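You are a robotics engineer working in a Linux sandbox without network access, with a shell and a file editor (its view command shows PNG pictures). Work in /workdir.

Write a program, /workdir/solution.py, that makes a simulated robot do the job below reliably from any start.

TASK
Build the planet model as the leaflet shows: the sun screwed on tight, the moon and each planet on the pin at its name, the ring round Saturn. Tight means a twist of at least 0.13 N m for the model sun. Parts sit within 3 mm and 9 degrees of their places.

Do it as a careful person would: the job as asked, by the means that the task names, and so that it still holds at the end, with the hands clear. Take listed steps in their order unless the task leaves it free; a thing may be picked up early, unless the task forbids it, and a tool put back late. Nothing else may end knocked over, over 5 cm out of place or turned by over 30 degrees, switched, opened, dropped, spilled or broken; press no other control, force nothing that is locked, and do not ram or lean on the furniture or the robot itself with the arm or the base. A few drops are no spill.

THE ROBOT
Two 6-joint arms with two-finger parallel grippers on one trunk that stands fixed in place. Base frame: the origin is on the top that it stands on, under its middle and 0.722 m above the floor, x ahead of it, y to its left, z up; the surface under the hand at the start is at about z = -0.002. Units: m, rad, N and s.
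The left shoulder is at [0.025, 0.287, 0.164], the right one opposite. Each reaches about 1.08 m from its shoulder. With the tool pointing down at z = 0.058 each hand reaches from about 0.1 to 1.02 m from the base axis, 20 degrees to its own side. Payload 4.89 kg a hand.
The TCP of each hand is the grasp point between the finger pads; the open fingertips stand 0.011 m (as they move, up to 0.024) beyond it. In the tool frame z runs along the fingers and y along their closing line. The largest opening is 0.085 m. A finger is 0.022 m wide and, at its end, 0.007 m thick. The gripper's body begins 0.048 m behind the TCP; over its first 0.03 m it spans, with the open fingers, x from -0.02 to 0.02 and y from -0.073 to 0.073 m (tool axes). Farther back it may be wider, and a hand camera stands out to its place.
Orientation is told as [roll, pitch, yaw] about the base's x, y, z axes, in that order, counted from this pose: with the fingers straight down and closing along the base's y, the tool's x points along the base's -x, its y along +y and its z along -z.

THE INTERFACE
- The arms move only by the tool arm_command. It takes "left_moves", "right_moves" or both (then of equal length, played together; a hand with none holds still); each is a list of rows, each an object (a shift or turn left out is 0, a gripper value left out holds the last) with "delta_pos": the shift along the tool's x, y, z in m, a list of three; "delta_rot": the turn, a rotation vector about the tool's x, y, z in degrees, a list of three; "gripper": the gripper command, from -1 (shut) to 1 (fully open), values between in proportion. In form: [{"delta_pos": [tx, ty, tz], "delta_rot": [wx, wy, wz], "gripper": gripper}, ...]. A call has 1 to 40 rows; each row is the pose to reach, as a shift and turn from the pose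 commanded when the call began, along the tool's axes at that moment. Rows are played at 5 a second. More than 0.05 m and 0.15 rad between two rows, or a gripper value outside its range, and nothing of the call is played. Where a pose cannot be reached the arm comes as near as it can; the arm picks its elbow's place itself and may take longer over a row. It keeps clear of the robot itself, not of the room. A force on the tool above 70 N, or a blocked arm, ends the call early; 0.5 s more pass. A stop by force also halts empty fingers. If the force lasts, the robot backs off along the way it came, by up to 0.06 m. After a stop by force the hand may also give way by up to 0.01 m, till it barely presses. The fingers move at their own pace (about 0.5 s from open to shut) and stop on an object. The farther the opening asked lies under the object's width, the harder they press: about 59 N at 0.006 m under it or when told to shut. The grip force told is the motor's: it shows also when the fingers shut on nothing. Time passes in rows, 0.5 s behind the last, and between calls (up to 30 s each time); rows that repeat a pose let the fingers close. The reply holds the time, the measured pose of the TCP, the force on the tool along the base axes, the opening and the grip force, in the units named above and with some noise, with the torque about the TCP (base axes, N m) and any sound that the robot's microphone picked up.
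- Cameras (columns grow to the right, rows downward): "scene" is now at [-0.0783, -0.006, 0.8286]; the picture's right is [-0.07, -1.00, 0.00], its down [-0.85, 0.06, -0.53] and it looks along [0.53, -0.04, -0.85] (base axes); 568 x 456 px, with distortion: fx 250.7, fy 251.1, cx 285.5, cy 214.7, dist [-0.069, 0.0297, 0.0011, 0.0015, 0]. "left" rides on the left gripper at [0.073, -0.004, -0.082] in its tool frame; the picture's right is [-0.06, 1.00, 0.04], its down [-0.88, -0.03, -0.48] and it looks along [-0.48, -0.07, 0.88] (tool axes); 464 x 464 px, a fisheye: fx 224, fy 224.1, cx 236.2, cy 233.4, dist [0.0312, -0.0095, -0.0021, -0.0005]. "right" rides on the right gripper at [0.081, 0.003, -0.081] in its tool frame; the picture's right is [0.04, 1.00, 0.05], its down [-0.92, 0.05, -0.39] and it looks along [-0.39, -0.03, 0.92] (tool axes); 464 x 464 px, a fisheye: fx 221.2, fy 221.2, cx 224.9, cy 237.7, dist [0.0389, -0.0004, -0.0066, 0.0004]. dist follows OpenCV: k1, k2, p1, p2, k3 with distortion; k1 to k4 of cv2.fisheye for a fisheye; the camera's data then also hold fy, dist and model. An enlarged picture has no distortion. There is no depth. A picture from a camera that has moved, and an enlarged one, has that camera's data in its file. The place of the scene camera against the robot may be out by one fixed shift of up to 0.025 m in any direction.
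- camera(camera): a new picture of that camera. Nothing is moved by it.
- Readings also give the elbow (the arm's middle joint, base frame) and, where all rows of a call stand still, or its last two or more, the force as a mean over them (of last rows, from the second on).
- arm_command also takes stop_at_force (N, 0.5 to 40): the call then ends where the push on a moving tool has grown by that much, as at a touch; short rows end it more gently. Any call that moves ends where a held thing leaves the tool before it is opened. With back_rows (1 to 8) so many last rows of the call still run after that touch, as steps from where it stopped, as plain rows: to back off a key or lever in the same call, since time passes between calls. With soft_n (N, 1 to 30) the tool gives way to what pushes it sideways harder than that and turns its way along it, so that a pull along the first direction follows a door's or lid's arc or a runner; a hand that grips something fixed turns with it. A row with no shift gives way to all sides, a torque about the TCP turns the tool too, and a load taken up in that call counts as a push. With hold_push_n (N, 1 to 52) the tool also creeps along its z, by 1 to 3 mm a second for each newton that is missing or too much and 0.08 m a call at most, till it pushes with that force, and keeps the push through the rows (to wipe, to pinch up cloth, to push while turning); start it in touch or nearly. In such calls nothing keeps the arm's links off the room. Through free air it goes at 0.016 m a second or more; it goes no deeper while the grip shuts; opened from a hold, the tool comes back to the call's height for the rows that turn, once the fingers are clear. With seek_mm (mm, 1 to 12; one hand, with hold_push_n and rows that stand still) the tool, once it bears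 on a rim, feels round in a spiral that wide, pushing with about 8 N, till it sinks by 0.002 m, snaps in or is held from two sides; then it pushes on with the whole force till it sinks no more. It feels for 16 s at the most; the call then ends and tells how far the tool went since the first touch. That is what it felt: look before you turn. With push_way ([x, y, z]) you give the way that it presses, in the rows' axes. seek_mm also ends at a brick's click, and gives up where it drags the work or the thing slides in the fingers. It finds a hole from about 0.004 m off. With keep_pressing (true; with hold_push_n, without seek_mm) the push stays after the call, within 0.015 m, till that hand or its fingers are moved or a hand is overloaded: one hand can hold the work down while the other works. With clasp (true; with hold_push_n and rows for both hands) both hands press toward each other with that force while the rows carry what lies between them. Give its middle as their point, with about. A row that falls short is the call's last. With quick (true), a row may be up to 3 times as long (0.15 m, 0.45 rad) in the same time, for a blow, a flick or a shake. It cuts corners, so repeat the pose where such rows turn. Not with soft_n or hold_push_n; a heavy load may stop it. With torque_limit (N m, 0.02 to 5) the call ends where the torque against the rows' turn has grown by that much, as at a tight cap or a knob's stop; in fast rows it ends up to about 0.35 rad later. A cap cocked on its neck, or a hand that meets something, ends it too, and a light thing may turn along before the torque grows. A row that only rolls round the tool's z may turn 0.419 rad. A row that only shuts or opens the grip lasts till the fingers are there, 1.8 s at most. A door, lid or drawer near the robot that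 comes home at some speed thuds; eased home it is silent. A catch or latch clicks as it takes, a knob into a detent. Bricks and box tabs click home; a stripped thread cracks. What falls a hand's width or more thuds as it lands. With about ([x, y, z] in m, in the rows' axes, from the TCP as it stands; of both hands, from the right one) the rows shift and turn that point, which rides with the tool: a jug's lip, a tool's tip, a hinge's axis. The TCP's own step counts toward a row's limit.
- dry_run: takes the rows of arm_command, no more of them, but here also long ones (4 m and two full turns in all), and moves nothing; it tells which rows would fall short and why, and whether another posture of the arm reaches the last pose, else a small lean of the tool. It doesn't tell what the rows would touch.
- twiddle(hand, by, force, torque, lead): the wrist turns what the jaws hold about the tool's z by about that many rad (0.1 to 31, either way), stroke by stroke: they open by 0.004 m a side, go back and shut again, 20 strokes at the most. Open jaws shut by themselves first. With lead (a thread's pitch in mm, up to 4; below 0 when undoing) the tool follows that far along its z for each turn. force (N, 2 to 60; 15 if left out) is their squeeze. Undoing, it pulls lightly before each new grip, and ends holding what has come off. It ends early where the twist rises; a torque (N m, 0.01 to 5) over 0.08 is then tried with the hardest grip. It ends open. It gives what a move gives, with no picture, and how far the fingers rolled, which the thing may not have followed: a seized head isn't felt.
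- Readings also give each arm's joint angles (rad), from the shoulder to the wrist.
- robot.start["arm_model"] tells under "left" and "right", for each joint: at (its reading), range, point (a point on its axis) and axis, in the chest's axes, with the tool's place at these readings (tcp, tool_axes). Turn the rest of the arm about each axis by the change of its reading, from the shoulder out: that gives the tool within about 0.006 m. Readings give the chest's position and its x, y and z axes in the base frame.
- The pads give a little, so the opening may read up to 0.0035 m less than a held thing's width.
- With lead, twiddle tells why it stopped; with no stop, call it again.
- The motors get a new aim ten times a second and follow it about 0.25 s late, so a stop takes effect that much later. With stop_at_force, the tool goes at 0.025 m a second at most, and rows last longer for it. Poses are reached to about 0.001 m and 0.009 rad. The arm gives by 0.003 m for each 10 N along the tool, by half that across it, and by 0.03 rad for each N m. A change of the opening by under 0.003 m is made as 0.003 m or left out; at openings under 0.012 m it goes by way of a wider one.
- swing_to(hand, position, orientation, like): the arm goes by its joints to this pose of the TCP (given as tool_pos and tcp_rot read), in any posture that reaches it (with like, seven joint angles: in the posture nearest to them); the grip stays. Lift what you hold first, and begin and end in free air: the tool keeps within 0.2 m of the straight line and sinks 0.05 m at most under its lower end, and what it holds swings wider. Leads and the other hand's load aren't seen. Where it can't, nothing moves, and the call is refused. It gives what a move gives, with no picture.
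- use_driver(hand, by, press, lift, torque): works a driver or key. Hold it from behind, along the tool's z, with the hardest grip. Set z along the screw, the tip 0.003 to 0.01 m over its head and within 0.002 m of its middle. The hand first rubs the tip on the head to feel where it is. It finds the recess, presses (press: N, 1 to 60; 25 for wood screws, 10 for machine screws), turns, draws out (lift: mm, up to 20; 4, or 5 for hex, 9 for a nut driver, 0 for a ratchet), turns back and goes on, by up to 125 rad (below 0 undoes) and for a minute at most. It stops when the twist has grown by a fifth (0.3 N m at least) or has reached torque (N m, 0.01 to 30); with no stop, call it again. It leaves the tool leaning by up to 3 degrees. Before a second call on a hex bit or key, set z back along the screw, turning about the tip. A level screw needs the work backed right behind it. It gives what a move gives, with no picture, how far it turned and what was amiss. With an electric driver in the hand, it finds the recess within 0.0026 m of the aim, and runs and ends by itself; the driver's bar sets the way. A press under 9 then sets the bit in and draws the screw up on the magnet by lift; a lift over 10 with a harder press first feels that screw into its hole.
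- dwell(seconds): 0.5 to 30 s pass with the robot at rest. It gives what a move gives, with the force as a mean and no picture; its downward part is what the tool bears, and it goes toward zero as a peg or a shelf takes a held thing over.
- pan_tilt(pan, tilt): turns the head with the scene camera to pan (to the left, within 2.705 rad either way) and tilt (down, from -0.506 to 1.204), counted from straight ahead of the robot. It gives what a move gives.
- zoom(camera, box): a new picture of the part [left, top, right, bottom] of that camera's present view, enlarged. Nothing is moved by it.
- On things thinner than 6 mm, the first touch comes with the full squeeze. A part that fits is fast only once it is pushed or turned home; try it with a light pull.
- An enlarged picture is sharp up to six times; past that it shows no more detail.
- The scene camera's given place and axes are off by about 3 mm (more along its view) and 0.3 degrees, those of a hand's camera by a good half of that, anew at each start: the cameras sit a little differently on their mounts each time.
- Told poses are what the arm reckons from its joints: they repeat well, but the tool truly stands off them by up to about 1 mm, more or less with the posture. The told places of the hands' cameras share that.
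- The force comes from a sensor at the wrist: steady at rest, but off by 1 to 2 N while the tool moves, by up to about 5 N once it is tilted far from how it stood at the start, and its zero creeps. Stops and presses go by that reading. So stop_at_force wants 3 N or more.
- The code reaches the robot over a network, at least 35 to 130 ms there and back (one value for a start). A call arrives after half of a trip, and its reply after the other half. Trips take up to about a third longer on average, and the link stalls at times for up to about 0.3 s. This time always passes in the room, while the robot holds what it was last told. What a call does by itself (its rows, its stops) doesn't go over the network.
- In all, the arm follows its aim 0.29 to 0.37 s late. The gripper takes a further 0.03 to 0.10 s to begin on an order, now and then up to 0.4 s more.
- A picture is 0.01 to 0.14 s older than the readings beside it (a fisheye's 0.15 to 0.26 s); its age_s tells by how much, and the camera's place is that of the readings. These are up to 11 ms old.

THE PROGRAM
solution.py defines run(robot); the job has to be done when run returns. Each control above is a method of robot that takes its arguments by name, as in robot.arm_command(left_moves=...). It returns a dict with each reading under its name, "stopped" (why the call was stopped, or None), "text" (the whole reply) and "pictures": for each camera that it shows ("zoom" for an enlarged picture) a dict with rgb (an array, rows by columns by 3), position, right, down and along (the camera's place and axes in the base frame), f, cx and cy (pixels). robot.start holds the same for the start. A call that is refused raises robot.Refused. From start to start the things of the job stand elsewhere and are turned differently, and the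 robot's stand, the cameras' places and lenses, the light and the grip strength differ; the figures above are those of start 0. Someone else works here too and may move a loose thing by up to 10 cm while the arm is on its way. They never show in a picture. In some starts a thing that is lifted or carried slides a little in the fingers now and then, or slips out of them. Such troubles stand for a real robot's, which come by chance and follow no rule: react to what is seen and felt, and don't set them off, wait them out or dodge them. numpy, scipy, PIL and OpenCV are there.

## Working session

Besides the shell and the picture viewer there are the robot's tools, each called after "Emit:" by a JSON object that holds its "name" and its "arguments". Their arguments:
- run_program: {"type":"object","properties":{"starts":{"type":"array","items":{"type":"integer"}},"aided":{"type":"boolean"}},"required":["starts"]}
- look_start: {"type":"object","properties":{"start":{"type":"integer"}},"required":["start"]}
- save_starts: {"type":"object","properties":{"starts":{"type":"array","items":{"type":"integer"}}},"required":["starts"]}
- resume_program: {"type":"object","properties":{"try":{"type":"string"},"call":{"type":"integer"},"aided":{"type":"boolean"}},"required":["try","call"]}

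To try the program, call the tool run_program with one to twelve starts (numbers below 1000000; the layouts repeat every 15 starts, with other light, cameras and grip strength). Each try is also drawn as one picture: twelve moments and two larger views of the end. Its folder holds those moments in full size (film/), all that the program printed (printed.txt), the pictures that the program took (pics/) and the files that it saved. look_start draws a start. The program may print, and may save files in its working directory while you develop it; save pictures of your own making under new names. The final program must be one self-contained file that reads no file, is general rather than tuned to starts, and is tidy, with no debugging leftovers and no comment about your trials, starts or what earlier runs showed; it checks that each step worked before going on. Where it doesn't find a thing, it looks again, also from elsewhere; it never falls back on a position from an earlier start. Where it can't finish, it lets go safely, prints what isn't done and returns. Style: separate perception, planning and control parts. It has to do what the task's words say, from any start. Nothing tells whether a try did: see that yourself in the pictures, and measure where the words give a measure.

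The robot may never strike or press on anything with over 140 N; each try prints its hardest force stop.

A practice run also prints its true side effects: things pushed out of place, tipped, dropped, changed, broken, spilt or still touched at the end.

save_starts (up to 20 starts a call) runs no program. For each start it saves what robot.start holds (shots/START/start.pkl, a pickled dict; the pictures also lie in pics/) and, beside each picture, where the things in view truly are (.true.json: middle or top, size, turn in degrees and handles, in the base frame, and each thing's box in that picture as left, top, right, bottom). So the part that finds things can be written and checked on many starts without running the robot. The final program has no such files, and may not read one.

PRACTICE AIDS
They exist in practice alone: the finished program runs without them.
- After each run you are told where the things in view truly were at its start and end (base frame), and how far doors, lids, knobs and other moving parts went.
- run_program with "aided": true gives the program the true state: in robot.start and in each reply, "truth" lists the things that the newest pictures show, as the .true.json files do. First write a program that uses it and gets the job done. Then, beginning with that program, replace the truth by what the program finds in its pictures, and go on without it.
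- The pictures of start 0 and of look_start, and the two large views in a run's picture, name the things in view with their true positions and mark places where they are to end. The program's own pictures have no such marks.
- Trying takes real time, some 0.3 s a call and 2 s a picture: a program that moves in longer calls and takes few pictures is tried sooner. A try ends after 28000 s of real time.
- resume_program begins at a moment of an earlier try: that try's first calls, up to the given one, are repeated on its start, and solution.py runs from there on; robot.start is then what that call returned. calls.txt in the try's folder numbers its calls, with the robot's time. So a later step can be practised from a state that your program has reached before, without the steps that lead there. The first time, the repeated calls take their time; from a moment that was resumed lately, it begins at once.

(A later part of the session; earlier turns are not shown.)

```bash
cd /workdir; cat src/c_hand.py src/d_view.py
```

```text
# ======================================================================================
# The hand
# ======================================================================================

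FULL_OPENING = 85 * MM


def fingertip_reach(opening):
    """How far the fingertips stand beyond the TCP; they swing out as the jaws close."""
    link, spread = 57.5 * MM, 37 * MM - (FULL_OPENING - opening) / 2
    return np.sqrt(link ** 2 - spread ** 2) - 33 * MM


class HandShape:
    """The gripper and its camera at one opening, as convex prisms along the tool's x."""

    def __init__(self, opening, lens):
        pad, tip = opening / 2 / MM, fingertip_reach(opening) / MM
        knuckle_y = np.interp(pad, [0, 10, 25, 42.5], [60, 64, 68, 70])
        knuckle_z = np.interp(pad, [0, 10, 25, 42.5], [-64, -69, -77, -88])
        finger = [(pad, tip), (pad + 7.5, tip), (pad + 14, tip - 5), (pad + 14, tip - 38),
                  (pad, tip - 38)]
        inner_link = [(pad, tip - 42), (pad + 7, tip - 37), (pad + 14, tip - 42), (20, -82),
                      (6, -80)]
        outer_link = [(pad + 7, tip - 35), (pad + 16, tip - 36), (pad + 32, tip - 47),
                      (knuckle_y, knuckle_z + 3), (knuckle_y, knuckle_z - 7), (30, -90)]
        prisms = [(-width, width, np.array(outline) * (side, 1)) for side in (-1, 1)
                  for width, outline in ((11, finger), (19.5, inner_link), (14.5, outer_link))]
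        x, y, z = lens / MM
        boxes = [(-20, 20, -22, 22, -90, -50),
                 (-20, 20, -43, 43, -250, -74),
                 (-31, 31, -31, 31, -250, -86),
                 (-39, 39, -22, 22, -250, -86),
                 (-55, 55, -55, 55, -300, -190),
                 (-55, -30, -19, 19, -122, -80),
                 (x - 17, x + 24, y - 18, y + 18, z - 36, z + 4),
                 (30, x, y - 9, y + 9, z - 45, z - 5)]
        prisms += [(x0, x1, np.array([(y0, z0), (y1, z0), (y1, z1), (y0, z1)]))
                   for x0, x1, y0, y1, z0, z1 in boxes]
        self.prisms = [(x0 * MM, x1 * MM, cv2.convexHull(np.float32(outline))[:, 0] * MM)
                       for x0, x1, outline in prisms]
        self.corners = [np.array([(x, *corner) for x in (x0, x1) for corner in outline])
                        for x0, x1, outline in self.prisms]
        self.in_sight = [np.maximum(corners, (-1, -1, -0.1)) for corners in self.corners[:8]]

    def distance(self, points):
        """Signed distance of points, given in the tool's frame, from the hand."""
        points = np.float32(points)
        nearest = np.full(points.shape[:-1], np.inf, np.float32)
        for x0, x1, outline in self.prisms:
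            sides = np.roll(outline, -1, 0) - outline
            offsets = points[..., None, 1:] - outline
            share = np.clip((offsets * sides).sum(-1) / (sides * sides).sum(-1), 0, 1)
            across = norm(offsets - share[..., None] * sides).min(-1)
            inside = (sides[:, 0] * offsets[..., 1] >= sides[:, 1] * offsets[..., 0]).all(-1)
            across = np.where(inside, -across, across)
            along = np.maximum(x0 - points[..., 0], points[..., 0] - x1)
            nearest = np.minimum(nearest, np.hypot(np.maximum(across, 0), np.maximum(along, 0))
                                 + np.minimum(np.maximum(across, along), 0))
        return nearest


# ======================================================================================
# Perception: pictures, and fitting shapes to their edges
# ======================================================================================

@dataclass(frozen=True)
class Lens:
    """A pinhole camera; its axes are the picture's right, its down and the way it looks."""
    pos: np.ndarray
    axes: np.ndarray
    focus: float
    middle: np.ndarray

    @classmethod
    def of(cls, picture):
        axes = np.array([picture["right"], picture["down"], picture["along"]]).T
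        return cls(np.array(picture["position"]), Rotation.from_matrix(axes).as_matrix(),
                   picture["f"], np.array([picture["cx"], picture["cy"]]))

    def remounted(self, error):
        """The camera after a small shift and turn in its own axes."""
        return replace(self, pos=self.pos + self.axes @ error[:3], axes=self.axes @ turn(error[3:]))

    def project(self, points):
        local = (points - self.pos) @ self.axes
        return self.middle + self.focus * local[..., :2] / np.maximum(local[..., 2:], MM)

    def grain(self, points):
        """The length that one pixel spans at these points."""
        return np.maximum((points - self.pos) @ self.axes[:, 2], MM) / self.focus

    def trace(self, contour):
        """The contour's pixels and its normals in the picture."""
        pixels = self.project(contour.points)
        along = unit(self.project(contour.points + 0.1 * MM * contour.tangents) - pixels)
        return pixels, along[..., ::-1] * (1, -1)


TONE_MIX = np.float32([[0.2, 0.2, 0.2], [1, -1, 0], [0, -1, 1]]).T
DARK_LEVEL = 8


def tones(rgb):
    """Colours as brightness and two hues, on a log scale, so that shade changes only the first."""
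    return np.log(np.float32(rgb) + DARK_LEVEL) @ TONE_MIX


def lookup(image, pixels):
    """The image's values at the nearest pixels."""
    columns = np.clip(pixels[..., 0] + 0.5, 0, image.shape[1] - 1).astype(int)
    rows = np.clip(pixels[..., 1] + 0.5, 0, image.shape[0] - 1).astype(int)
    return image[rows, columns]


def resample(image, pixels):
    return cv2.remap(image, np.float32(pixels), None, cv2.INTER_LINEAR)


class View:
    """A picture of the hand's camera, and what the hand hides in it."""

    def __init__(self, rgb, lens, pose, hand):
        self.lens, self.pose = lens, pose
        self.colours = cv2.GaussianBlur(np.float32(rgb), (0, 0), 0.8)
        self.tones = tones(self.colours)
        self.free = np.zeros(rgb.shape[:2], np.uint8)
        self.free[4:-4, 4:-4] = 1
        margin = int(4 * MM / lens.grain(pose.pos)) + 1
        for corners in hand.in_sight:
            hull = cv2.convexHull(np.int32(lens.project(pose.to_room(corners))))
            cv2.fillConvexPoly(self.free, hull, 0)
            cv2.polylines(self.free, [hull], True, 0, margin)
        self._edge_fields = {}

    def shows(self, points, pixels):
        between_pads = norm(points - self.pose.pos) < 45 * MM
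        inside = (pixels > 4).all(-1) & (pixels < np.array(self.free.shape[::-1]) - 5).all(-1)
        return inside & (between_pads | (lookup(self.free, pixels) > 0))

    def edge_field(self, blur):
        """For each pixel, the doubled direction of the edge there, up to 1 long if it is clear."""
        blur = max(1, round(blur))
        if blur not in self._edge_fields:
            dy, dx = np.gradient(cv2.GaussianBlur(self.tones, (0, 0), blur), axis=(0, 1))
            doubled = np.stack([(dx * dx - dy * dy).sum(-1), (2 * dx * dy).sum(-1)], -1)
            power = (dx * dx + dy * dy).sum(-1, keepdims=True)
            self._edge_fields[blur] = doubled / (power + (0.035 / blur) ** 2)
        return self._edge_fields[blur]

    def snap(self, contour, pixels, normals, reach):
        """How far along each normal the clearest edge within reach lies; nan if there is none."""
        grain = self.lens.grain(contour.points)
        limit = np.maximum(reach / grain, 2.0)
        span = np.median(limit) * 1.3 + 6
        steps = np.arange(-span, span, 0.5)
        colours = resample(self.colours, pixels[:, None] + steps[:, None] * normals[:, None])
        profiles = colours / (colours.mean(1, keepdims=True) + DARK_LEVEL) @ TONE_MIX
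        strength = norm(gaussian_filter1d(profiles, 1.5, axis=1, order=1))
        if contour.drawn.any():
            stroke = max(1.5, 0.8 * MM / np.median(grain))
            slope = gaussian_filter1d(profiles[contour.drawn, :, 0], stroke, axis=1, order=1)
            strength[contour.drawn] = -3 * stroke * np.gradient(slope, axis=1)
        before, peak, after = strength[:, :-2], strength[:, 1:-1], strength[:, 2:]
        away = np.abs(steps[1:-1]) / limit[:, None]
        merit = peak * (1 - 0.6 * away) * ((peak > before) & (peak >= after) & (away <= 1))
        best = np.arange(len(pixels)), merit.argmax(1)
        before, peak, after = before[best], peak[best], after[best]
        shift = steps[1:-1][best[1]] + 0.25 * (after - before) / (2 * peak - before - after + 1e-9)
        return np.where(merit[best] > 0.008, shift, np.nan)


@dataclass(frozen=True)
class Fit:
    values: np.ndarray
    support: float      # share of the contour in sight that lies on edges
    count: int          # number of contour points in sight


def fit_edges(views, model, guess, spread, reaches):
    """Adjust a model's values till its contours lie on the edges in the views.

    model(values, view) gives a lens and a contour; spread tells how far each value may stray from
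    the guess; reaches are the ever smaller distances within which edges are sought.
    """
    def pixels_at(values, view, shown):
        lens, contour = model(values, view)
        return lens.project(contour.points[shown])

    guess, spread = np.asarray(guess, float), np.asarray(spread, float)
    strayed = np.zeros(len(guess))
    for reach in reaches:
        values, gaps, slopes, grains = guess + spread * strayed, [], [], []
        for view in views:
            lens, contour = model(values, view)
            shown = contour.shown & view.shows(contour.points, lens.project(contour.points))
            if shown.sum() < 5:
                continue
            contour = Contour(*(array[shown] for array in astuple(contour)))
            pixels, normals = lens.trace(contour)
            grain = lens.grain(contour.points)
            grains.append(grain)
            gaps.append(grain * view.snap(contour, pixels, normals, reach))
            moves = [pixels_at(values + nudge, view, shown) - pixels
                     for nudge in np.diag(spread / 100)]
            slopes.append(100 * (grain * (moves * normals).sum(-1)).T)
        if not gaps:
            return Fit(values, 0.0, 0)
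        gaps, slopes = np.nan_to_num(np.concatenate(gaps), nan=1.0), np.concatenate(slopes)
        step, noise = np.zeros(len(guess)), max(reach / 4, 0.2 * MM)
        for softness in (4, 2, 1, 1, 1):
            misses = (gaps - slopes @ step) / (softness * noise)
            weighted = slopes.T / (1 + misses ** 2) ** 1.5 / (2 * noise) ** 2
            step = np.linalg.solve(weighted @ slopes + np.eye(len(guess)),
                                   weighted @ gaps - strayed)
        strayed = strayed + step
    hits = np.abs(gaps - slopes @ step) < 0.3 * MM + 0.8 * np.concatenate(grains)
    return Fit(guess + spread * strayed, hits.mean(), len(hits))
```

```bash
cd /workdir; cat src/e_base.py src/f_parts.py src/g_plan.py
```

```text
# ======================================================================================
# Perception: the board and the model's base
# ======================================================================================

PLAN_STEP = 4 * MM


def plan_hues(views, centre, span):
    """The two hues on a level square round the centre, as a map; nan where no view shows it."""
    ticks = np.arange(-span, span + PLAN_STEP / 2, PLAN_STEP)
    points = centre + np.stack(np.meshgrid(ticks, ticks, [0.0]), -1)[:, :, 0]
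    hues = np.full((len(ticks), len(ticks), 2), np.nan, np.float32)
    for view in views:
        pixels = view.lens.project(points)
        shown = view.shows(points, pixels)
        hues[shown] = resample(view.tones, pixels)[shown][:, 1:]
    return hues


def greenness(hues):
    """1 for the board's green, -1 for what is redder or bluer, 0 for what is not seen."""
    return np.nan_to_num(np.tanh(-(hues + (0.12, -0.03)).max(-1) / 0.06))


def blueness(hues):
    return np.nan_to_num(np.tanh(hues[..., 1] / 0.15))


def best_rectangle(inner, outer, centre, size):
    """The rectangle that scores best on the inner map, with a rim that does on the outer map."""
    def total(image, box):
        return cv2.boxFilter(image, -1, tuple(box), normalize=False, borderType=cv2.BORDER_CONSTANT)

    box = np.round(size / PLAN_STEP / 2).astype(int) * 2 + 1
    framed = box + 12
    middle, found = (len(inner) - 1) / 2, []
    for degrees in range(0, 180, 2):
        swivel = cv2.getRotationMatrix2D((middle, middle), degrees, 1)
        within, around = (cv2.warpAffine(image, swivel, image.shape) for image in (inner, outer))
        score = (total(within, box) / box.prod()
                 + (total(around, framed) - total(around, box)) / (framed.prod() - box.prod()))
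        _, merit, _, (column, row) = cv2.minMaxLoc(score)
        slab = Slab(centre, np.radians(degrees), size)
        shift = PLAN_STEP * np.array([column - middle, row - middle, 0])
        found.append((merit, replace(slab, centre=slab.to_room(shift))))
    return max(found, key=lambda entry: entry[0])[1]


def spot_base(view, near):
    """The base, roughly and either way round: a bluish rectangle on green."""
    centre = near * LEVEL + BASE_HEIGHT * UP
    hues = plan_hues([view], centre, 0.5)
    slab = best_rectangle(blueness(hues), greenness(hues), centre, 0.97 * BASE_SIZE)
    return Base(slab.centre, slab.yaw, slab.size)


def find_board(views, base):
    centre = base.centre - base.scale * BASE_HEIGHT * UP
    green = greenness(plan_hues(views, centre, 0.56))
    return best_rectangle(green, -green, centre, base.scale * BOARD_SIZE)


def base_from(values):
    return Base(values[:3], values[3], values[4] * BASE_SIZE)


def recognise_base(views, rough):
    """The base as its edges and orbits show it, or None if they are not there."""
    def model(values, view):
        return view.lens, base_from(values).contour(view.lens.pos)

    def edges_alone(values, view):
        contour = base_from(values).contour(view.lens.pos, SITES)
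        return view.lens, contour.only(~contour.drawn)

    spread = [0.02, 0.02, 0.01, 0.1, 0.05]
    outline = fit_edges(views, edges_alone, [*rough.centre, rough.yaw, rough.scale], spread,
                        np.array([16, 10, 5]) * MM).values
    fits = [fit_edges(views, model, outline + [0, 0, 0, flip, 0], spread,
                      np.array([6, 4, 2]) * MM) for flip in (0, np.pi)]
    best = max(fits, key=lambda fit: fit.support)
    return base_from(best.values) if best.support > 0.6 else None


def calibrate(views, base):
    """The base, and the error of the camera's mount, from views of the base from all round."""
    def model(values, view):
        return view.lens.remounted(values[5:]), base_from(values).contour(view.lens.pos)

    fit = fit_edges(views, model, [*base.centre, base.yaw, base.scale, *np.zeros(6)],
                    [0.01, 0.01, 0.01, 0.05, 0.05, *[0.6 * MM] * 3, *[0.002] * 3],
                    np.array([7, 5, 3, 2, 1, 1]) * MM)
    if fit.support < 0.6:
        raise Trouble("the views of the base do not agree")
    return base_from(fit.values), fit.values[5:]


def track_base(view, base, taken):
    """The base after a small shift, as a close view shows it, or None if it is not there."""
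    def model(values, view):
        return view.lens, base_from(values).contour(view.lens.pos, taken)

    fit = fit_edges([view], model, [*base.centre, base.yaw, base.scale],
                    [3 * MM, 3 * MM, 0.1 * MM, 0.01, 0], np.array([4, 2, 1, 0.6]) * MM)
    return base_from(fit.values) if fit.support > 0.5 else None


# ======================================================================================
# Perception: the parts
# ======================================================================================

@dataclass(frozen=True)
class Sighting:
    centre: np.ndarray
    axis: np.ndarray
    merit: float


def colour_mismatch(views, part, centres, axis):
    """How unlike the part's hue the views are at these places; about 1 is as much as may be."""
    wanted = tones(part.colour)[1:]
    along = unit(wanted)
    leeway = np.array([0.17, 0.17]) + norm(wanted) * np.array([0.45, 0.18])
    total, count = np.zeros(len(centres)), np.zeros(len(centres))
    for view in views:
        seen = view.shows(centres, view.lens.project(centres))
        face = part.form.face(centres[seen], axis, view.lens.pos)
        gaps = lookup(view.tones, view.lens.project(face))[..., 1:] - wanted
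        gaps = np.stack([gaps @ along, gaps @ (along[::-1] * (1, -1))], -1)
        total[seen] += np.median(norm(gaps / leeway), -1)
        count += seen
    return np.where(count > 0, total / np.maximum(count, 1), np.inf)


def edge_match(views, form, centres, axis, step):
    """How well edges run along the form's contour at these places, up to 1."""
    total, count = np.zeros(len(centres)), 6
    for view in views:
        contour = form.contour(centres, axis, view.lens.pos, 18)
        pixels, normals = view.lens.trace(contour)
        shown = contour.shown & view.shows(contour.points, pixels)
        if shown.any():
            blur = 0.5 * step / np.median(view.lens.grain(contour.points[shown]))
            across, down = np.moveaxis(normals, -1, 0)
            doubled = np.stack([across * across - down * down, 2 * across * down], -1)
            total += ((lookup(view.edge_field(blur), pixels) * doubled).sum(-1) * shown).sum(-1)
            count = count + shown.sum(-1)
    return total / count


def likely_places(views, part, centres, axis, step, most):
    """The few of these places at which the views look most like the part, with their scores."""
    mismatch = colour_mismatch(views, part, centres, axis)
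    centres, mismatch = centres[mismatch < 1.4], mismatch[mismatch < 1.4]
    scores = edge_match(views, part.form, centres, axis, step) - 0.15 * mismatch
    places = []
    while len(centres) and len(places) < most:
        best = centres[scores.argmax()]
        places.append(Sighting(best, axis, scores.max()))
        apart = norm(centres - best) > 3 * step
        centres, scores = centres[apart], scores[apart]
    return places


def measure(views, part, guess, step, rise, sway):
    """Fit the part to the edges round a guess that is good to a step, a rise and a sway (rad)."""
    tilts = Contour.circle(np.zeros(3), 1.0, guess.axis, 4).points[:2]

    def axis_of(values):
        return unit(guess.axis + values[3:5] @ tilts)

    def model(values, view):
        form = part.form.scaled(values[5])
        return view.lens, form.contour(values[:3], axis_of(values), view.lens.pos, 48)

    sway = 0.0 if type(part.form) is Ball else sway
    fit = fit_edges(views, model, [*guess.centre, 0, 0, 1],
                    [3 * step, 3 * step, rise, sway, sway, 0.003],
                    [1.3 * step + 0.5 * MM, step, 0.7 * MM, 0.6 * MM])
    centre, axis = fit.values[:3], axis_of(fit.values)
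    mismatch = colour_mismatch(views, part, centre[None], axis)[0]
    merit = fit.support * fit.count / (fit.count + 4) - 0.4 * max(0.0, mismatch - 0.7)
    return Sighting(centre, axis, merit)


def find_part(views, part, centres, step, axes=(UP,), rise=0.5 * MM, sway=0.02):
    """The best sighting of the part near any of these places, or None if there is no good one."""
    guesses = [guess for axis in axes
               for guess in likely_places(views, part, centres, axis, step, 4)]
    guesses.sort(key=lambda guess: -guess.merit)
    sightings = [measure(views, part, guess, step, rise, sway) for guess in guesses[:4]]
    best = max(sightings, key=lambda sighting: sighting.merit, default=None)
    return best if best and best.merit > 0.55 else None


# ======================================================================================
# Planning
# ======================================================================================

class Reach:
    """What the left arm can reach, from the lengths of its links."""

    def __init__(self, readings):
        model = readings["arm_model"]["left"]
        joints, axes = np.array(model["point"]), np.array(model["axis"])
        self.shoulder = np.array(readings["chest position"]) + joints[0]
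        self.sideways = (joints[0] - joints[5]) @ axes[1]
        self.wrist = (joints[6] - joints[5]) @ axes[5]
        self.tool = (joints[5] - model["tcp"]) @ axes[6]
        self.longest = sum(norm(np.cross(joints[end] - joints[start], axes[1]))
                           for start, end in ((1, 3), (3, 4))) - 8 * MM
        self.shortest = 0.17
        self.roll_limit = model["range"][6][1] - 0.12

    def outward(self, point):
        """The level direction in which the arm stretches when its wrist is over this point."""
        offset = (point - self.shoulder) * LEVEL
        return heading(bearing(offset) + np.arcsin(min(1.0, self.sideways / norm(offset))))

    def _posture(self, pose):
        """The distance from shoulder to wrist, and the wrist's roll."""
        along = pose.axes[:, 2]
        wrist = pose.pos - self.tool * along
        outward = self.outward(wrist)
        across = np.cross(UP, outward)
        link = unit(np.cross(along, across))
        stretch = norm(wrist + self.sideways * across - self.wrist * link - self.shoulder)
        turned = pose.yaw - bearing(outward)
        return stretch, turned + wrap(bearing(-link @ pose.axes) - turned)

    def unwound(self, pose):
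        """The same pose, with its yaw counted so that the wrist does not pass its stop."""
        roll = self._posture(pose)[1]
        return replace(pose, yaw=pose.yaw + wrap(roll) - roll)

    def allows(self, pose):
        stretch, roll = self._posture(pose)
        return self.shortest < stretch < self.longest and abs(wrap(roll)) < self.roll_limit

    def nearest(self, pose):
        """The pose, drawn in or pushed out as far as is needed to reach it."""
        for _ in range(4):
            stretch = self._posture(pose)[0]
            if self.shortest <= stretch <= self.longest:
                break
            missing = np.clip(stretch, self.shortest, self.longest) - stretch
            pose = pose.moved(1.1 * missing * self.outward(pose.pos))
        return pose


@dataclass
class Scene:
    """Where the things of the job are."""
    base: Base
    board: Slab
    parts: list
    racks: dict = field(default_factory=dict)

    def carrier(self, part):
        """The part on which this one is mounted, or None if that is the base."""
        earlier = self.parts[:self.parts.index(part)]
        return next((other for other in reversed(earlier) if other.site == part.site), None)

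    def seat(self, part):
        """Where the part's centre belongs."""
        carrier = self.carrier(part)
        if carrier is None:
            height = POST_HEIGHT if part.site in POST_SITES else -HOLE_DEPTH
            return self.base.site(part.site, height) + part.form.foot * UP
        return carrier.centre + (carrier.form.shelf + part.form.foot) * carrier.axis

    def obstacles(self, but=()):
        """Spheres that fill the parts, their racks and the posts; but lists parts to leave out."""
        posts = [spheres([self.base.site(name, height) for height in (7 * MM, 14 * MM, 22 * MM)],
                         SUN_POST_RADIUS if name == "sun" else 5 * MM)
                 for name in POST_SITES if name not in [part.site for part in but]]
        racks = [bulk for part, bulk in self.racks.items() if part not in but]
        return np.vstack(posts + racks + [
            part.form.bulk(part.centre, part.axis) for part in self.parts
            if part.centre is not None and part not in but])

    def floor(self, points):
        """The height below which the hand must not go; it rises off the board, as the leaflet."""
        top = np.where(self.base.beyond(points) < 6 * MM, self.base.centre[2], self.board.centre[2])
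        return top + np.clip(1.9 * self.board.beyond(points), 0, 0.27)

    def free_spot(self, near):
        """A place on the board with room all round."""
        spots, obstacles = grid(self.board.centre, 0.4, 5 * MM), self.obstacles()
        gaps = norm((spots[:, None] - obstacles[:, :3]) * LEVEL) - obstacles[:, 3]
        room = np.min([gaps.min(1), self.base.beyond(spots), -self.board.beyond(spots)], 0)
        return spots[np.argmax(np.minimum(room, 45 * MM) - 0.05 * norm(spots - near))]


def tilted(pos, yaw, tilt, roll=0.0):
    """A pose tipped about the closing line so as to lift the camera, and rolled across that."""
    return Pose(pos, yaw, tilt * np.cross(UP, heading(yaw)) + roll * heading(yaw))


@dataclass(frozen=True)
class Hold:
    """A part's centre and axis in the frame of the tool that holds it."""
    centre: np.ndarray
    axis: np.ndarray

    @classmethod
    def of(cls, pose, thing):
        return cls(pose.to_tool(thing.centre), thing.axis @ pose.axes)

    def upright_at(self, pose, centre):
        """The pose nearest to this one that holds the part upright with its centre there."""
        axes = turn(turn_between(pose.axes @ self.axis, UP)) @ pose.axes
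        return Pose.of(pose.pos, axes, pose.yaw).placing(self.centre, centre)


class Planner:
    """Chooses poses and ways that the arm reaches and that keep the hand clear of everything."""
    JAW_GAP = 11 * MM       # by which the open jaws are wider than the part
    AMPLE = 7 * MM          # more clearance than this is no better
    SCANT = 1 * MM          # less clearance than this will not do
    YAWS = np.radians(np.arange(0, 360, 7.5))

    def __init__(self, reach, scene, lens):
        self.reach, self.scene, self.lens = reach, scene, lens

    def _hands(self, part):
        return [HandShape(part.form.width + gap, self.lens) for gap in (0, self.JAW_GAP)]

    def _clearance(self, pose, hands, load, obstacles, others):
        """The least room that the hand and its load have while they rise from this pose."""
        if not all(self.reach.allows(pose.moved(rise * UP)) for rise in (0, 18 * MM)):
            return -np.inf
        corners = pose.to_room(np.vstack([prism for hand in hands for prism in hand.corners]))
        room = (corners[:, 2] - self.scene.floor(corners)).min() + 1.5 * MM
        if room < 0:
            return room
        way = [self.reach.nearest(pose.moved(rise * MM * UP)) for rise in range(0, 100, 12)]
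        near = obstacles[norm((obstacles[:, :3] - pose.pos) * LEVEL) < 0.15]
        local = np.array([step.to_tool(near[:, :3]) for step in way])
        for hand in hands:
            room = (hand.distance(local) - near[:, 3]).min(initial=room)
        carried = np.array([step.to_room(load[:, :3]) for step in way[2:]])
        gaps = norm(carried[:, :, None] - others[:, :3]) - load[:, 3:] - others[:, 3]
        return min(room, gaps.min())

    def _merit(self, room):
        return min(room, self.AMPLE) + 0.03 * min(room, 3 * self.AMPLE)

    def grasp(self, part):
        """The pose in which to close the fingers on the part: as upright and deep as may be."""
        def drawback(manner):
            tilt, roll, depth = manner
            return 6 * MM * np.hypot(tilt, roll) + MM * (tilt < 0) + 0.4 * (10 * MM - depth)

        hands, others = self._hands(part), self.scene.obstacles(but=[part])
        rolls = np.arange(-21, 22, 7) if type(part.form) is Ball else [0]
        manners = product(np.radians(np.arange(-45, 55, 3)), np.radians(rolls), (10 * MM, 6 * MM))
        best = (-np.inf, None)
        for tilt, roll, depth in sorted(manners, key=drawback):
            if self._merit(np.inf) - drawback((tilt, roll, depth)) < best[0]:
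                break
            point = (fingertip_reach(part.form.width) - depth) * UP
            for yaw in self.YAWS:
                pose = tilted(part.centre, yaw, tilt, roll).placing(point, part.centre)
                load = part.form.bulk(point, part.axis @ pose.axes)
                room = self._clearance(pose, hands, load, others, others)
                merit = self._merit(room) - drawback((tilt, roll, depth))
                if room > self.SCANT and merit > best[0]:
                    best = (merit, pose)
        if best[1] is None:
            raise Trouble(f"the hand cannot get at {part.name}")
        return self.reach.unwound(best[1])

    def setting(self, part, hold, start, centre):
        """The pose in which the held part stands upright with its centre there."""
        hands, load = self._hands(part), part.form.bulk(hold.centre, hold.axis)
        obstacles = self.scene.obstacles(but=[part])
        others = self.scene.obstacles([other for other in self.scene.parts
                                       if other.site == part.site])
        options = []
        for yaw in self.YAWS:
            turned = Pose.of(centre, turn(yaw * UP) @ start.axes)
            pose = self.reach.unwound(hold.upright_at(turned, centre))
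            room = self._clearance(pose, hands, load, obstacles, others)
            merit = self._merit(room) - 0.2 * MM * abs(pose.yaw - start.yaw)
            options.append((merit, room, pose))
        _, room, pose = max(options, key=lambda option: option[0])
        if room < self.SCANT:
            raise Trouble(f"the hand has no room to set {part.name} down")
        return pose

    def way(self, start, goal, hanging):
        """Poses up from the start, over everything and down to the goal.

        hanging tells how far the fingers or their load reach below the TCP.
        """
        obstacles = self.scene.obstacles()
        height = max((obstacles[:, 2] + obstacles[:, 3]).max() + hanging + 20 * MM,
                     min(start.pos[2], goal.pos[2]))
        over = [pose.moved(max(0.0, height - pose.pos[2]) * UP) for pose in (start, goal)]
        poses = (start.steps_to(over[0], 0.025) + over[0].steps_to(over[1], 0.035)
                 + over[1].steps_to(goal, 0.025))
        return [self.reach.nearest(pose) for pose in poses]
```

```bash
cd /workdir; cat src/h_control.py src/i_job.py dev/trace.py dev/dv.py dev/sv.py dev/pl.py
```

```text
# ======================================================================================
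# Control
# ======================================================================================

class Arm:
    """Moves one arm and keeps its newest readings."""

    def __init__(self, robot, side):
        self.robot, self.side, self.readings = robot, side, robot.start

    def _read(self, name):
        return np.array(self.readings[f"{self.side}_{name}"])

    @property
    def pose(self):
        axes = Rotation.from_euler("xyz", self._read("tcp_rot")).as_matrix() @ FINGERS_DOWN
        joints = self._read("joint angles")
        return Pose.of(self._read("tool_pos"), axes, yaw_near=joints[6] - joints[0])

    @property
    def opening(self):
        return float(self._read("gripper_width"))

    @property
    def force(self):
        return self._read("contact_force")

    @property
    def twist(self):
        """The torque against a clockwise turn, as seen from above."""
        return self._read("ft_torque")[2]

    def _play(self, rows, **options):
        self.readings = self.robot.arm_command(**{f"{self.side}_moves": rows}, **options)
        return self.readings["stopped"]

    def follow(self, poses, **options):
        """Go through the poses; returns why the arm stopped early, if it did."""
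        for first in range(0, len(poses), 40):
            start = self.pose
            rows = [{"delta_pos": start.to_tool(pose.pos).tolist(),
                     "delta_rot": np.degrees(rotation_vector(start.axes.T @ pose.axes)).tolist()}
                    for pose in poses[first:first + 40]]
            if self._play(rows, **options):
                break
        return self.readings["stopped"]

    def go(self, *goals, stride=0.04, **options):
        """Go straight from goal to goal; returns why the arm stopped early, if it did."""
        legs = zip([self.pose, *goals], goals)
        return self.follow([pose for start, goal in legs for pose in start.steps_to(goal, stride)],
                           **options)

    def settle(self, goal):
        """Close the last small gap to a goal."""
        for _ in range(3):
            if norm((self.pose.pos - goal.pos) * (1, 1, 0.5)) > 0.7 * MM:
                self.go(goal, stride=5 * MM)

    def press_down(self, force, seconds, **options):
        """Push straight down with that force; options may have the tool feel round for a hole."""
        return self._play([{}] * int(5 * seconds), hold_push_n=force,
                          push_way=(-UP @ self.pose.axes).tolist(), **options)

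    def set_opening(self, opening):
        self._play([{"gripper": float(np.clip(2 * opening / FULL_OPENING - 1, -1, 1))}])

    def rest(self, seconds=0.5):
        self.readings = self.robot.dwell(seconds=seconds)


class Eye:
    """Takes enlarged pictures with the camera of one hand."""

    def __init__(self, robot, arm):
        self.robot, self.arm = robot, arm
        self.fisheye = robot.camera(camera=arm.side)["pictures"][arm.side]
        lens = Lens.of(self.fisheye)
        self.place = arm.pose.to_tool(lens.pos)
        self.axes = arm.pose.axes.T @ lens.axes
        self.mount_error = np.zeros(6)

    def _box_round(self, target, radius):
        """The part of the fisheye picture that shows a sphere."""
        local = (self.arm.pose.to_tool(target) - self.place) @ self.axes
        rim = Contour.circle(local, radius, unit(local), 16).points
        rim[:, 2] = np.maximum(rim[:, 2], 0.4 * norm(rim))
        data = self.fisheye
        matrix = np.array([[data["f"], 0, data["cx"]], [0, data["fy"], data["cy"]], [0, 0, 1]])
        pixels = cv2.fisheye.distortPoints((rim[:, :2] / rim[:, 2:])[None], matrix,
                                           np.array(data["dist"], float))[0]
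        pixels = np.clip(pixels, 0, data["rgb"].shape[1::-1])
        return [*pixels.min(0).tolist(), *pixels.max(0).tolist()]

    def look(self, target, radius):
        reply = self.robot.zoom(camera=self.arm.side, box=self._box_round(target, radius))
        picture = reply["pictures"]["zoom"]
        return View(picture["rgb"], Lens.of(picture).remounted(self.mount_error), self.arm.pose,
                    HandShape(self.arm.opening, self.place))


# ======================================================================================
# The job
# ======================================================================================

WORK_CENTRE = np.array([0.45, -0.05, 0.0])
PARKED = np.array([0.2, -0.18, 0.48])
HOVER = 50 * MM
TOUCH = 7.0     # N


class Builder:
    def __init__(self, robot):
        self.arm, self.idle_arm = Arm(robot, "left"), Arm(robot, "right")
        self.eye = Eye(robot, self.arm)
        self.reach = Reach(robot.start)
        self.scene = self.planner = None

    # ---- looking

    def viewpoint(self, target, height, side, tilt=0.0):
        """A pose over the target with the camera on one side of it, counted from outward."""
        towards = bearing(self.reach.outward(target)) + side
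        pos = target + height * (UP + np.tan(tilt) * heading(towards))
        return self.reach.unwound(self.reach.nearest(tilted(pos, towards + np.pi, -tilt)))

    def look_from(self, pose, target, radius):
        self.travel(pose)
        self.arm.rest()
        return self.eye.look(target, radius)

    def find_model(self):
        for arm in (self.idle_arm, self.arm):
            arm.go(arm.pose.moved(max(0.0, 0.36 - arm.pose.pos[2]) * UP))
        self.idle_arm.go(Pose(PARKED, 0.0))
        for shift, side in (((0, 0, 0), 1.6), ((0.1, 0.25, 0), 2.6), ((0.2, -0.15, 0), -1.6)):
            near = WORK_CENTRE + shift
            wide = self.look_from(self.viewpoint(near, 0.33, side), near, 0.4)
            rough = spot_base(wide, near)
            views = [self.look_from(self.viewpoint(rough.centre, 0.25, 1.6), rough.centre, 0.19)]
            base = recognise_base(views, rough)
            if base:
                break
        else:
            raise Trouble("the base of the model is nowhere to be seen")
        overviews = [wide, self.eye.look(base.centre, 0.45)]
        for height, side, tilt in ((0.12, 0.4, 0.45), (0.12, 2.6, 0.45), (0.08, 3.6, 0),
                                   (0.08, 5.7, 0), (0.08, 1.5, 0)):
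            pose = self.viewpoint(base.centre, height, side, tilt)
            views.append(self.look_from(pose, base.centre, 1.1 * height))
        base, self.eye.mount_error = calibrate(views, base)
        self.scene = Scene(base, find_board(overviews, base), kit_parts(base.scale))
        self.planner = Planner(self.reach, self.scene, self.eye.place)

    def survey(self):
        scene, views = self.scene, []
        for end in (-1, 1):
            middle = scene.board.to_room([0.34 * end * scene.board.size[0], 0, 0])
            views += [self.look_from(self.viewpoint(middle, 0.17, side), middle, 0.15)
                      for side in (0.4, 1.9, 4.5)[::end]]
        spots = grid(scene.board.centre, 0.45, 2 * MM)
        spots = spots[(scene.board.beyond(spots) < 0) & (scene.base.beyond(spots) > 0)]
        for part in sorted(scene.parts, key=lambda part: -part.form.radius - part.form.foot):
            rise = (part.form.rack + part.form.foot) * UP
            seen = find_part(views, part, spots + rise, 2 * MM)
            if seen:
                part.centre = seen.centre
                scene.racks[part] = part.form.rack_bulk(seen.centre - rise, heading(scene.board.yaw))
                spots = spots[norm((spots - seen.centre) * LEVEL) > part.form.radius + 5 * MM]

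    def look_again(self, part, span):
        """Look at the part from where the hand is; returns how far it is from where it was."""
        self.arm.rest()
        view = self.eye.look(part.centre, max(part.form.radius, 0.6 * part.form.foot) + span + 5 * MM)
        seen = find_part([view], part, grid(part.centre, span, MM), MM, rise=0.05 * MM)
        if not seen:
            raise Trouble(f"{part.name} is not where it was")
        shift, part.centre = seen.centre - part.centre, seen.centre
        return shift

    # ---- moving

    def travel(self, goal, hanging=25 * MM):
        if self.planner:
            stopped = self.arm.follow(self.planner.way(self.arm.pose, goal, hanging))
        else:
            stopped = self.arm.go(goal)
        if stopped or norm(self.arm.pose.pos - goal.pos) > 8 * MM:
            raise Trouble(f"the arm did not get to its goal ({stopped})")

    def above(self, pose, rise=HOVER):
        return self.reach.nearest(pose.moved(rise * UP))

    def pick(self, part):
        arm = self.arm
        grasp = self.planner.grasp(part)
        self.travel(self.above(grasp))
        arm.set_opening(part.form.width + Planner.JAW_GAP)
        grasp = grasp.moved(self.look_again(part, 8 * MM))
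        if arm.go(self.above(grasp, 18 * MM), grasp, stride=5 * MM, stop_at_force=TOUCH):
            raise Trouble(f"the hand met something on its way to {part.name}")
        arm.settle(grasp.moved(self.look_again(part, 4 * MM)))
        hold = Hold.of(arm.pose, part)
        arm.set_opening(0)
        self.check_grip(part)
        arm.go(self.above(arm.pose, 18 * MM), stride=4 * MM)
        return hold

    def check_grip(self, part):
        if abs(self.arm.opening - part.form.width) > 3 * MM:
            raise Trouble(f"{part.name} is not between the fingers")

    def check_hold(self, part, hold):
        self.check_grip(part)
        held = replace(part, centre=self.arm.pose.to_room(hold.centre))
        self.look_again(held, 6 * MM)
        return replace(hold, centre=self.arm.pose.to_tool(held.centre))

    def carry(self, part, hold, centre):
        pose = self.planner.setting(part, hold, self.arm.pose, centre)
        self.travel(self.above(pose), max(part.form.foot, 12 * MM) + 20 * MM)
        return pose, self.check_hold(part, hold)

    def let_go(self, part):
        self.arm.set_opening(part.form.width + Planner.JAW_GAP)
        self.arm.go(self.above(self.arm.pose), stride=0.015)

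    def bring_nearer(self, part, hold):
        centre = self.scene.free_spot(self.scene.base.centre) + part.form.foot * UP
        pose, hold = self.carry(part, hold, centre)
        pose = hold.upright_at(pose, centre)
        self.arm.go(pose.moved(4 * MM * UP), stride=0.015)
        self.arm.go(pose.moved(-3 * MM * UP), stride=0.6 * MM, stop_at_force=4)
        part.centre = centre
        self.let_go(part)

    def look_at_seat(self, part):
        scene, carrier = self.scene, self.scene.carrier(part)
        if carrier:
            self.look_again(carrier, 5 * MM)
        else:
            view = self.eye.look(scene.base.site(part.site), 0.065)
            base = track_base(view, scene.base, [other.site for other in scene.parts if other.mounted])
            if not base:
                raise Trouble("the base is not where it was")
            scene.base = base
        return scene.seat(part)

    def screw_on(self, part):
        arm = self.arm
        start = Pose(arm.pose.pos, bearing(self.reach.outward(arm.pose.pos)) + 2.5)

        def turned(angle):
            pose = arm.pose
            return Pose(start.pos * LEVEL + (pose.pos[2] - angle * THREAD_PITCH / (2 * np.pi)) * UP,
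                        pose.yaw - angle)

        arm.press_down(5, 1)
        for _ in range(9):
            angle = arm.pose.yaw - start.yaw + 4.2
            snug = angle > 0 and arm.follow(arm.pose.steps_to(turned(angle), 1, 0.11), torque_limit=0.08)
            arm.set_opening(part.form.width + Planner.JAW_GAP)
            arm.follow(arm.pose.steps_to(replace(turned(0), yaw=start.yaw), 1, 0.14))
            arm.rest()
            slack = arm.twist
            arm.set_opening(0)
            self.check_grip(part)
            for step in range(70 if snug else 0):
                arm.follow([replace(arm.pose, yaw=arm.pose.yaw - 0.015)] * 3)
                if arm.twist - slack > 0.24:
                    return
                if step > 3 and arm.twist - slack < 0.03:
                    break
        raise Trouble("the sun does not get tight")

    def place(self, part, hold):
        arm = self.arm
        pose, hold = self.carry(part, hold, self.scene.seat(part))
        seat = self.look_at_seat(part)
        home = hold.upright_at(pose, seat)
        entry = home.moved((18 if type(part.form) is not Ball else 12) * MM * UP)
        arm.go(entry, stride=0.012)
        arm.settle(entry)
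        arm.go(home.moved(-2 * MM * UP), stride=1.2 * MM, stop_at_force=TOUCH)
        if part.name == "sun":
            self.screw_on(part)
        else:
            if arm.pose.pos[2] - home.pos[2] > 2.5 * MM:
                arm.press_down(14, 1, seek_mm=3)
            arm.press_down(14, 1.5)
        self.let_go(part)
        part.centre = seat
        if norm(self.look_again(part, 4 * MM)) > 2.5 * MM:
            raise Trouble(f"{part.name} does not sit in its place")
        part.mounted = True

    def mount(self, part):
        hold = self.pick(part)
        if part.name == "sun" and norm(self.arm.pose.lean) > 0.03:
            self.bring_nearer(part, hold)
            hold = self.pick(part)
        self.place(part, hold)

    def build(self):
        self.find_model()
        self.survey()
        for part in self.scene.parts:
            self.mount(part)
        self.travel(self.viewpoint(self.scene.base.centre, 0.25, 1.6))
        self.eye.look(self.scene.base.centre, 0.2)


def run(robot):
    try:
        Builder(robot).build()
    except Trouble as trouble:
        print("Not done:", trouble)


_run = run
def run(robot):
    import pickle, time, traceback
    log = open('log.txt', 'w'); real = robot; raw = []; st = dict(n=0, depth=0, truth={}, t=0); events = []
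    def P(*a): print('  ' * st['depth'] + ' '.join(map(str, a)), file=log, flush=True)
    def mm(v): return (np.asarray(v) * 1000).round(1).tolist()
    def fmt(x):
        if isinstance(x, Part): return x.name
        if isinstance(x, Pose): return f'Pose({mm(x.pos)},{x.yaw:.2f},{np.degrees(norm(x.lean)):.0f})'
        if isinstance(x, Base): return f'Base({mm(x.centre)},{np.degrees(x.yaw):.2f},{x.scale:.4f})'
        if isinstance(x, Slab): return f'Slab({mm(x.centre)},{np.degrees(x.yaw):.2f})'
        if isinstance(x, Hold): return f'Hold({mm(x.centre)},{x.axis.round(3).tolist()})'
        if isinstance(x, Sighting): return f'Seen({mm(x.centre)},{x.axis.round(3).tolist()},{x.merit:.2f})'
        if isinstance(x, np.ndarray): return str(mm(x)) if x.size < 7 else '..'
        if isinstance(x, View): return f'v{x.n}'
        if isinstance(x, (tuple, list)): return '(' + ','.join(map(fmt, x[:8])) + ')'
        if isinstance(x, (float, np.floating)): return f'{x:.4g}'
        return str(x) if isinstance(x, (int, str, bool, np.bool_, type(None))) else ''
    def note(tr):
        for t in tr:
            old = st['truth'].setdefault(t['name'], [])
            new = (t['centre'], t.get('tilt'))
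            if not any(norm(np.subtract(o[0], new[0])) < 0.0009 and o[1] == new[1] for o in old):
                if old and ('model' in t['name'] or 'rod' in t['name'] or 'ring' in t['name'] or 'leaflet' in t['name']): P('   TRUTH', t['name'], t['centre'], 'tilt', t.get('tilt'), 'yaw', t.get('yaw'), t.get('foot_top_z'))
                old.append(new); del old[:-(3 if 'rod' in t['name'] else 1)]
    class Spy:
        def __getattr__(s, n):
            a = getattr(real, n)
            if n in ('start', 'Refused'): return a
            def f(**k):
                r = a(**k); st['n'] += 1
                if 'left_tool_pos' in r:
                    st['t'] = r['time']; h = 'right' if 'right_moves' in k else 'left'
                    ex = [l for l in r['text'].split('\n') if not l.startswith(('left_', 'right_', 'time', 'chest', 'head', 'left joints', 'right joints'))]
                    P(f"#{st['n']} {r['time']} {n[:5]}", *[(len(b) if 'moves' in a else f'{a[:4]}={b}') for a, b in k.items() if a not in ('push_way', 'seconds', 'hand')], mm(r[h + '_tool_pos']), 'F', r[h + '_contact_force'], 'w', mm(r[h + '_gripper_width']), 'T', r[h + '_ft_torque'][2], *[l.replace('(left hand): the force on the tool changed by as much as was asked; the commanded pose now lies on the row\'s line, as far along as the tool got','FORCE') for l in ex])
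                note(r.get('truth', []))
                if 'truth' in r: st['last'] = r['truth']
                return r
            return f
    note(real.start.get('truth', []))
    init = View.__init__
    def rec(self, *a):
        init(self, *a); self.n = len(raw); raw.append((cv2.imencode('.png', a[0])[1], astuple(a[1]), astuple(a[2]), st['b'].arm.opening, st['b'].eye.place, st.get('last')))
    View.__init__ = rec
    def traced(f, name):
        def g(*a, **k):
            if a and isinstance(a[0], Builder): st['b'] = a[0]
            leaf = not (a and isinstance(a[0], Builder)); t = time.process_time()
            if not leaf: P('>', name, *map(fmt, a[1:]))
            st['depth'] += 1
            try: r = f(*a, **k)
            except Trouble as e: P('TROUBLE', e); raise
            finally: st['depth'] -= 1
            if leaf: P('=', name, *map(fmt, a), '->', fmt(r), f'({time.process_time() - t:.1f}s)')
            elif r is not None: P('<', name, fmt(r))
            return r
        return g
    for n, f in list(vars(Builder).items()):
        if callable(f) and n not in ('__init__', 'viewpoint', 'above', 'travel', 'look_from', 'check_grip', 'build'): setattr(Builder, n, traced(f, n))
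    for n in ('grasp', 'setting'): setattr(Planner, n, traced(getattr(Planner, n), n))
    for n in ('spot_base', 'recognise_base', 'calibrate', 'find_board', 'track_base', 'find_part'): globals()[n] = traced(globals()[n], n)
    try: _run(Spy())
    finally:
        b = st.get('b'); sc = b and b.scene
        pickle.dump(dict(raw=raw, base=sc and astuple(sc.base), board=sc and astuple(sc.board), err=b and b.eye.mount_error), open('data.pkl', 'wb'))
import glob,pickle,sys,json,time
sys.path.insert(0,'/workdir/dev')
from ut import lay,get,tile,load
for f in sorted(glob.glob('/workdir/src/[a-h]_*.py')): exec(compile(open(f).read(),f,'exec'))
np.set_printoptions(precision=4,suppress=True,linewidth=200)
def mkview(r,err=None):
    rgb,l,p,o,pl=r[:5];rgb=rgb if rgb.ndim==3 else cv2.imdecode(rgb,1);L=Lens(*l)
    v=View(rgb,L if err is None else L.remounted(err),Pose(*p),HandShape(o,pl));v.rgb=rgb;return v
def draw(v,cons,lens=None,mask=True):
    im=v.rgb.copy();lens=lens or v.lens
    if mask:
        cs,_=cv2.findContours(v.free,cv2.RETR_LIST,cv2.CHAIN_APPROX_SIMPLE);cv2.drawContours(im,cs,-1,(255,0,255),1)
    for c in cons:
        px=lens.project(c.points)
        for q in px[c.shown&v.shows(c.points,px)]: cv2.circle(im,tuple((q*16).astype(int)),16,(255,0,0),-1,cv2.LINE_AA,4)
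    return im
def loadrun(r):
    d=pickle.load(open(glob.glob(f'/workdir/runs/{r}/data.pkl')[0],'rb'))
    class L:
        def __getitem__(s,i): return mkview(d['raw'][i]) if not isinstance(i,slice) else [mkview(r) for r in d['raw'][i]]
    return d,L()
exec(open('/workdir/dev/dv.py').read())
ims=[]
for a in sys.argv[1:]:
    if 'start' in a: d,vs=loadrun(a);continue
    im=cv2.resize(vs[int(a)].rgb,(360,360),interpolation=cv2.INTER_AREA);cv2.putText(im,a,(3,14),0,0.5,(255,0,255));ims.append(im)
tile(ims,min(4,len(ims)),'/workdir/pics/a.png')
exec(open('/workdir/dev/dv.py').read())
st=pickle.load(open('/workdir/shots/0/start.pkl','rb'));reach=Reach(st)
def scene_of(s,shift=np.zeros(3)):
    t=get(s,'planet model base');k=t['size'][0]/0.33
    b=Base(np.array([*t['centre'][:2],t['foot_top_z'][0]+0.02*k])+shift,np.radians(t['yaw']),k*BASE_SIZE)
    sc=Scene(b,Slab(b.to_room([0,-0.025*k,-0.02*k]),b.yaw,k*BOARD_SIZE),kit_parts(k));L=lay(s)
    for p in sc.parts:
        n='planet ring' if 'ring' in p.name else ('long rod' if p.form.foot>0.05 else 'short rod') if 'rod' in p.name else 'model '+p.name.lower()
        t=[t for t in L if t['name']==n][0];L.remove(t);spot=np.array([*t['centre'][:2],sc.board.centre[2]])+shift
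        p.centre=spot+(p.form.rack+p.form.foot)*UP;sc.racks[p]=p.form.rack_bulk(spot,heading(b.yaw))
    return sc
if __name__=='__main__':
  for s in map(int,sys.argv[1:]):
    sc=scene_of(s);pl=Planner(reach,sc,np.array([0.08,0,-0.082]));out=[];t0=time.time()
    for p in sc.parts:
        try:
            g=pl.grasp(p);h=Hold.of(g,p);o=sc.obstacles([p]);r=pl._clearance(g,pl._hands(p),p.form.bulk(h.centre,h.axis),o,o)
            q=pl.setting(p,h,g,sc.seat(p));r2=pl._clearance(q,pl._hands(p),p.form.bulk(h.centre,h.axis),o,sc.obstacles([x for x in sc.parts if x.site==p.site]))
            out.append(f"{p.name.replace('the rod of ','r').replace('the ','')[:3]} {np.degrees(g.lean@np.cross(UP,heading(g.yaw))):.0f}:{r*1000:.0f}/{r2*1000:.0f}")
        except Trouble as e: out.append(str(e).upper())
        p.centre=sc.seat(p)
    print(s,' '.join(out),round(time.time()-t0,1))
```

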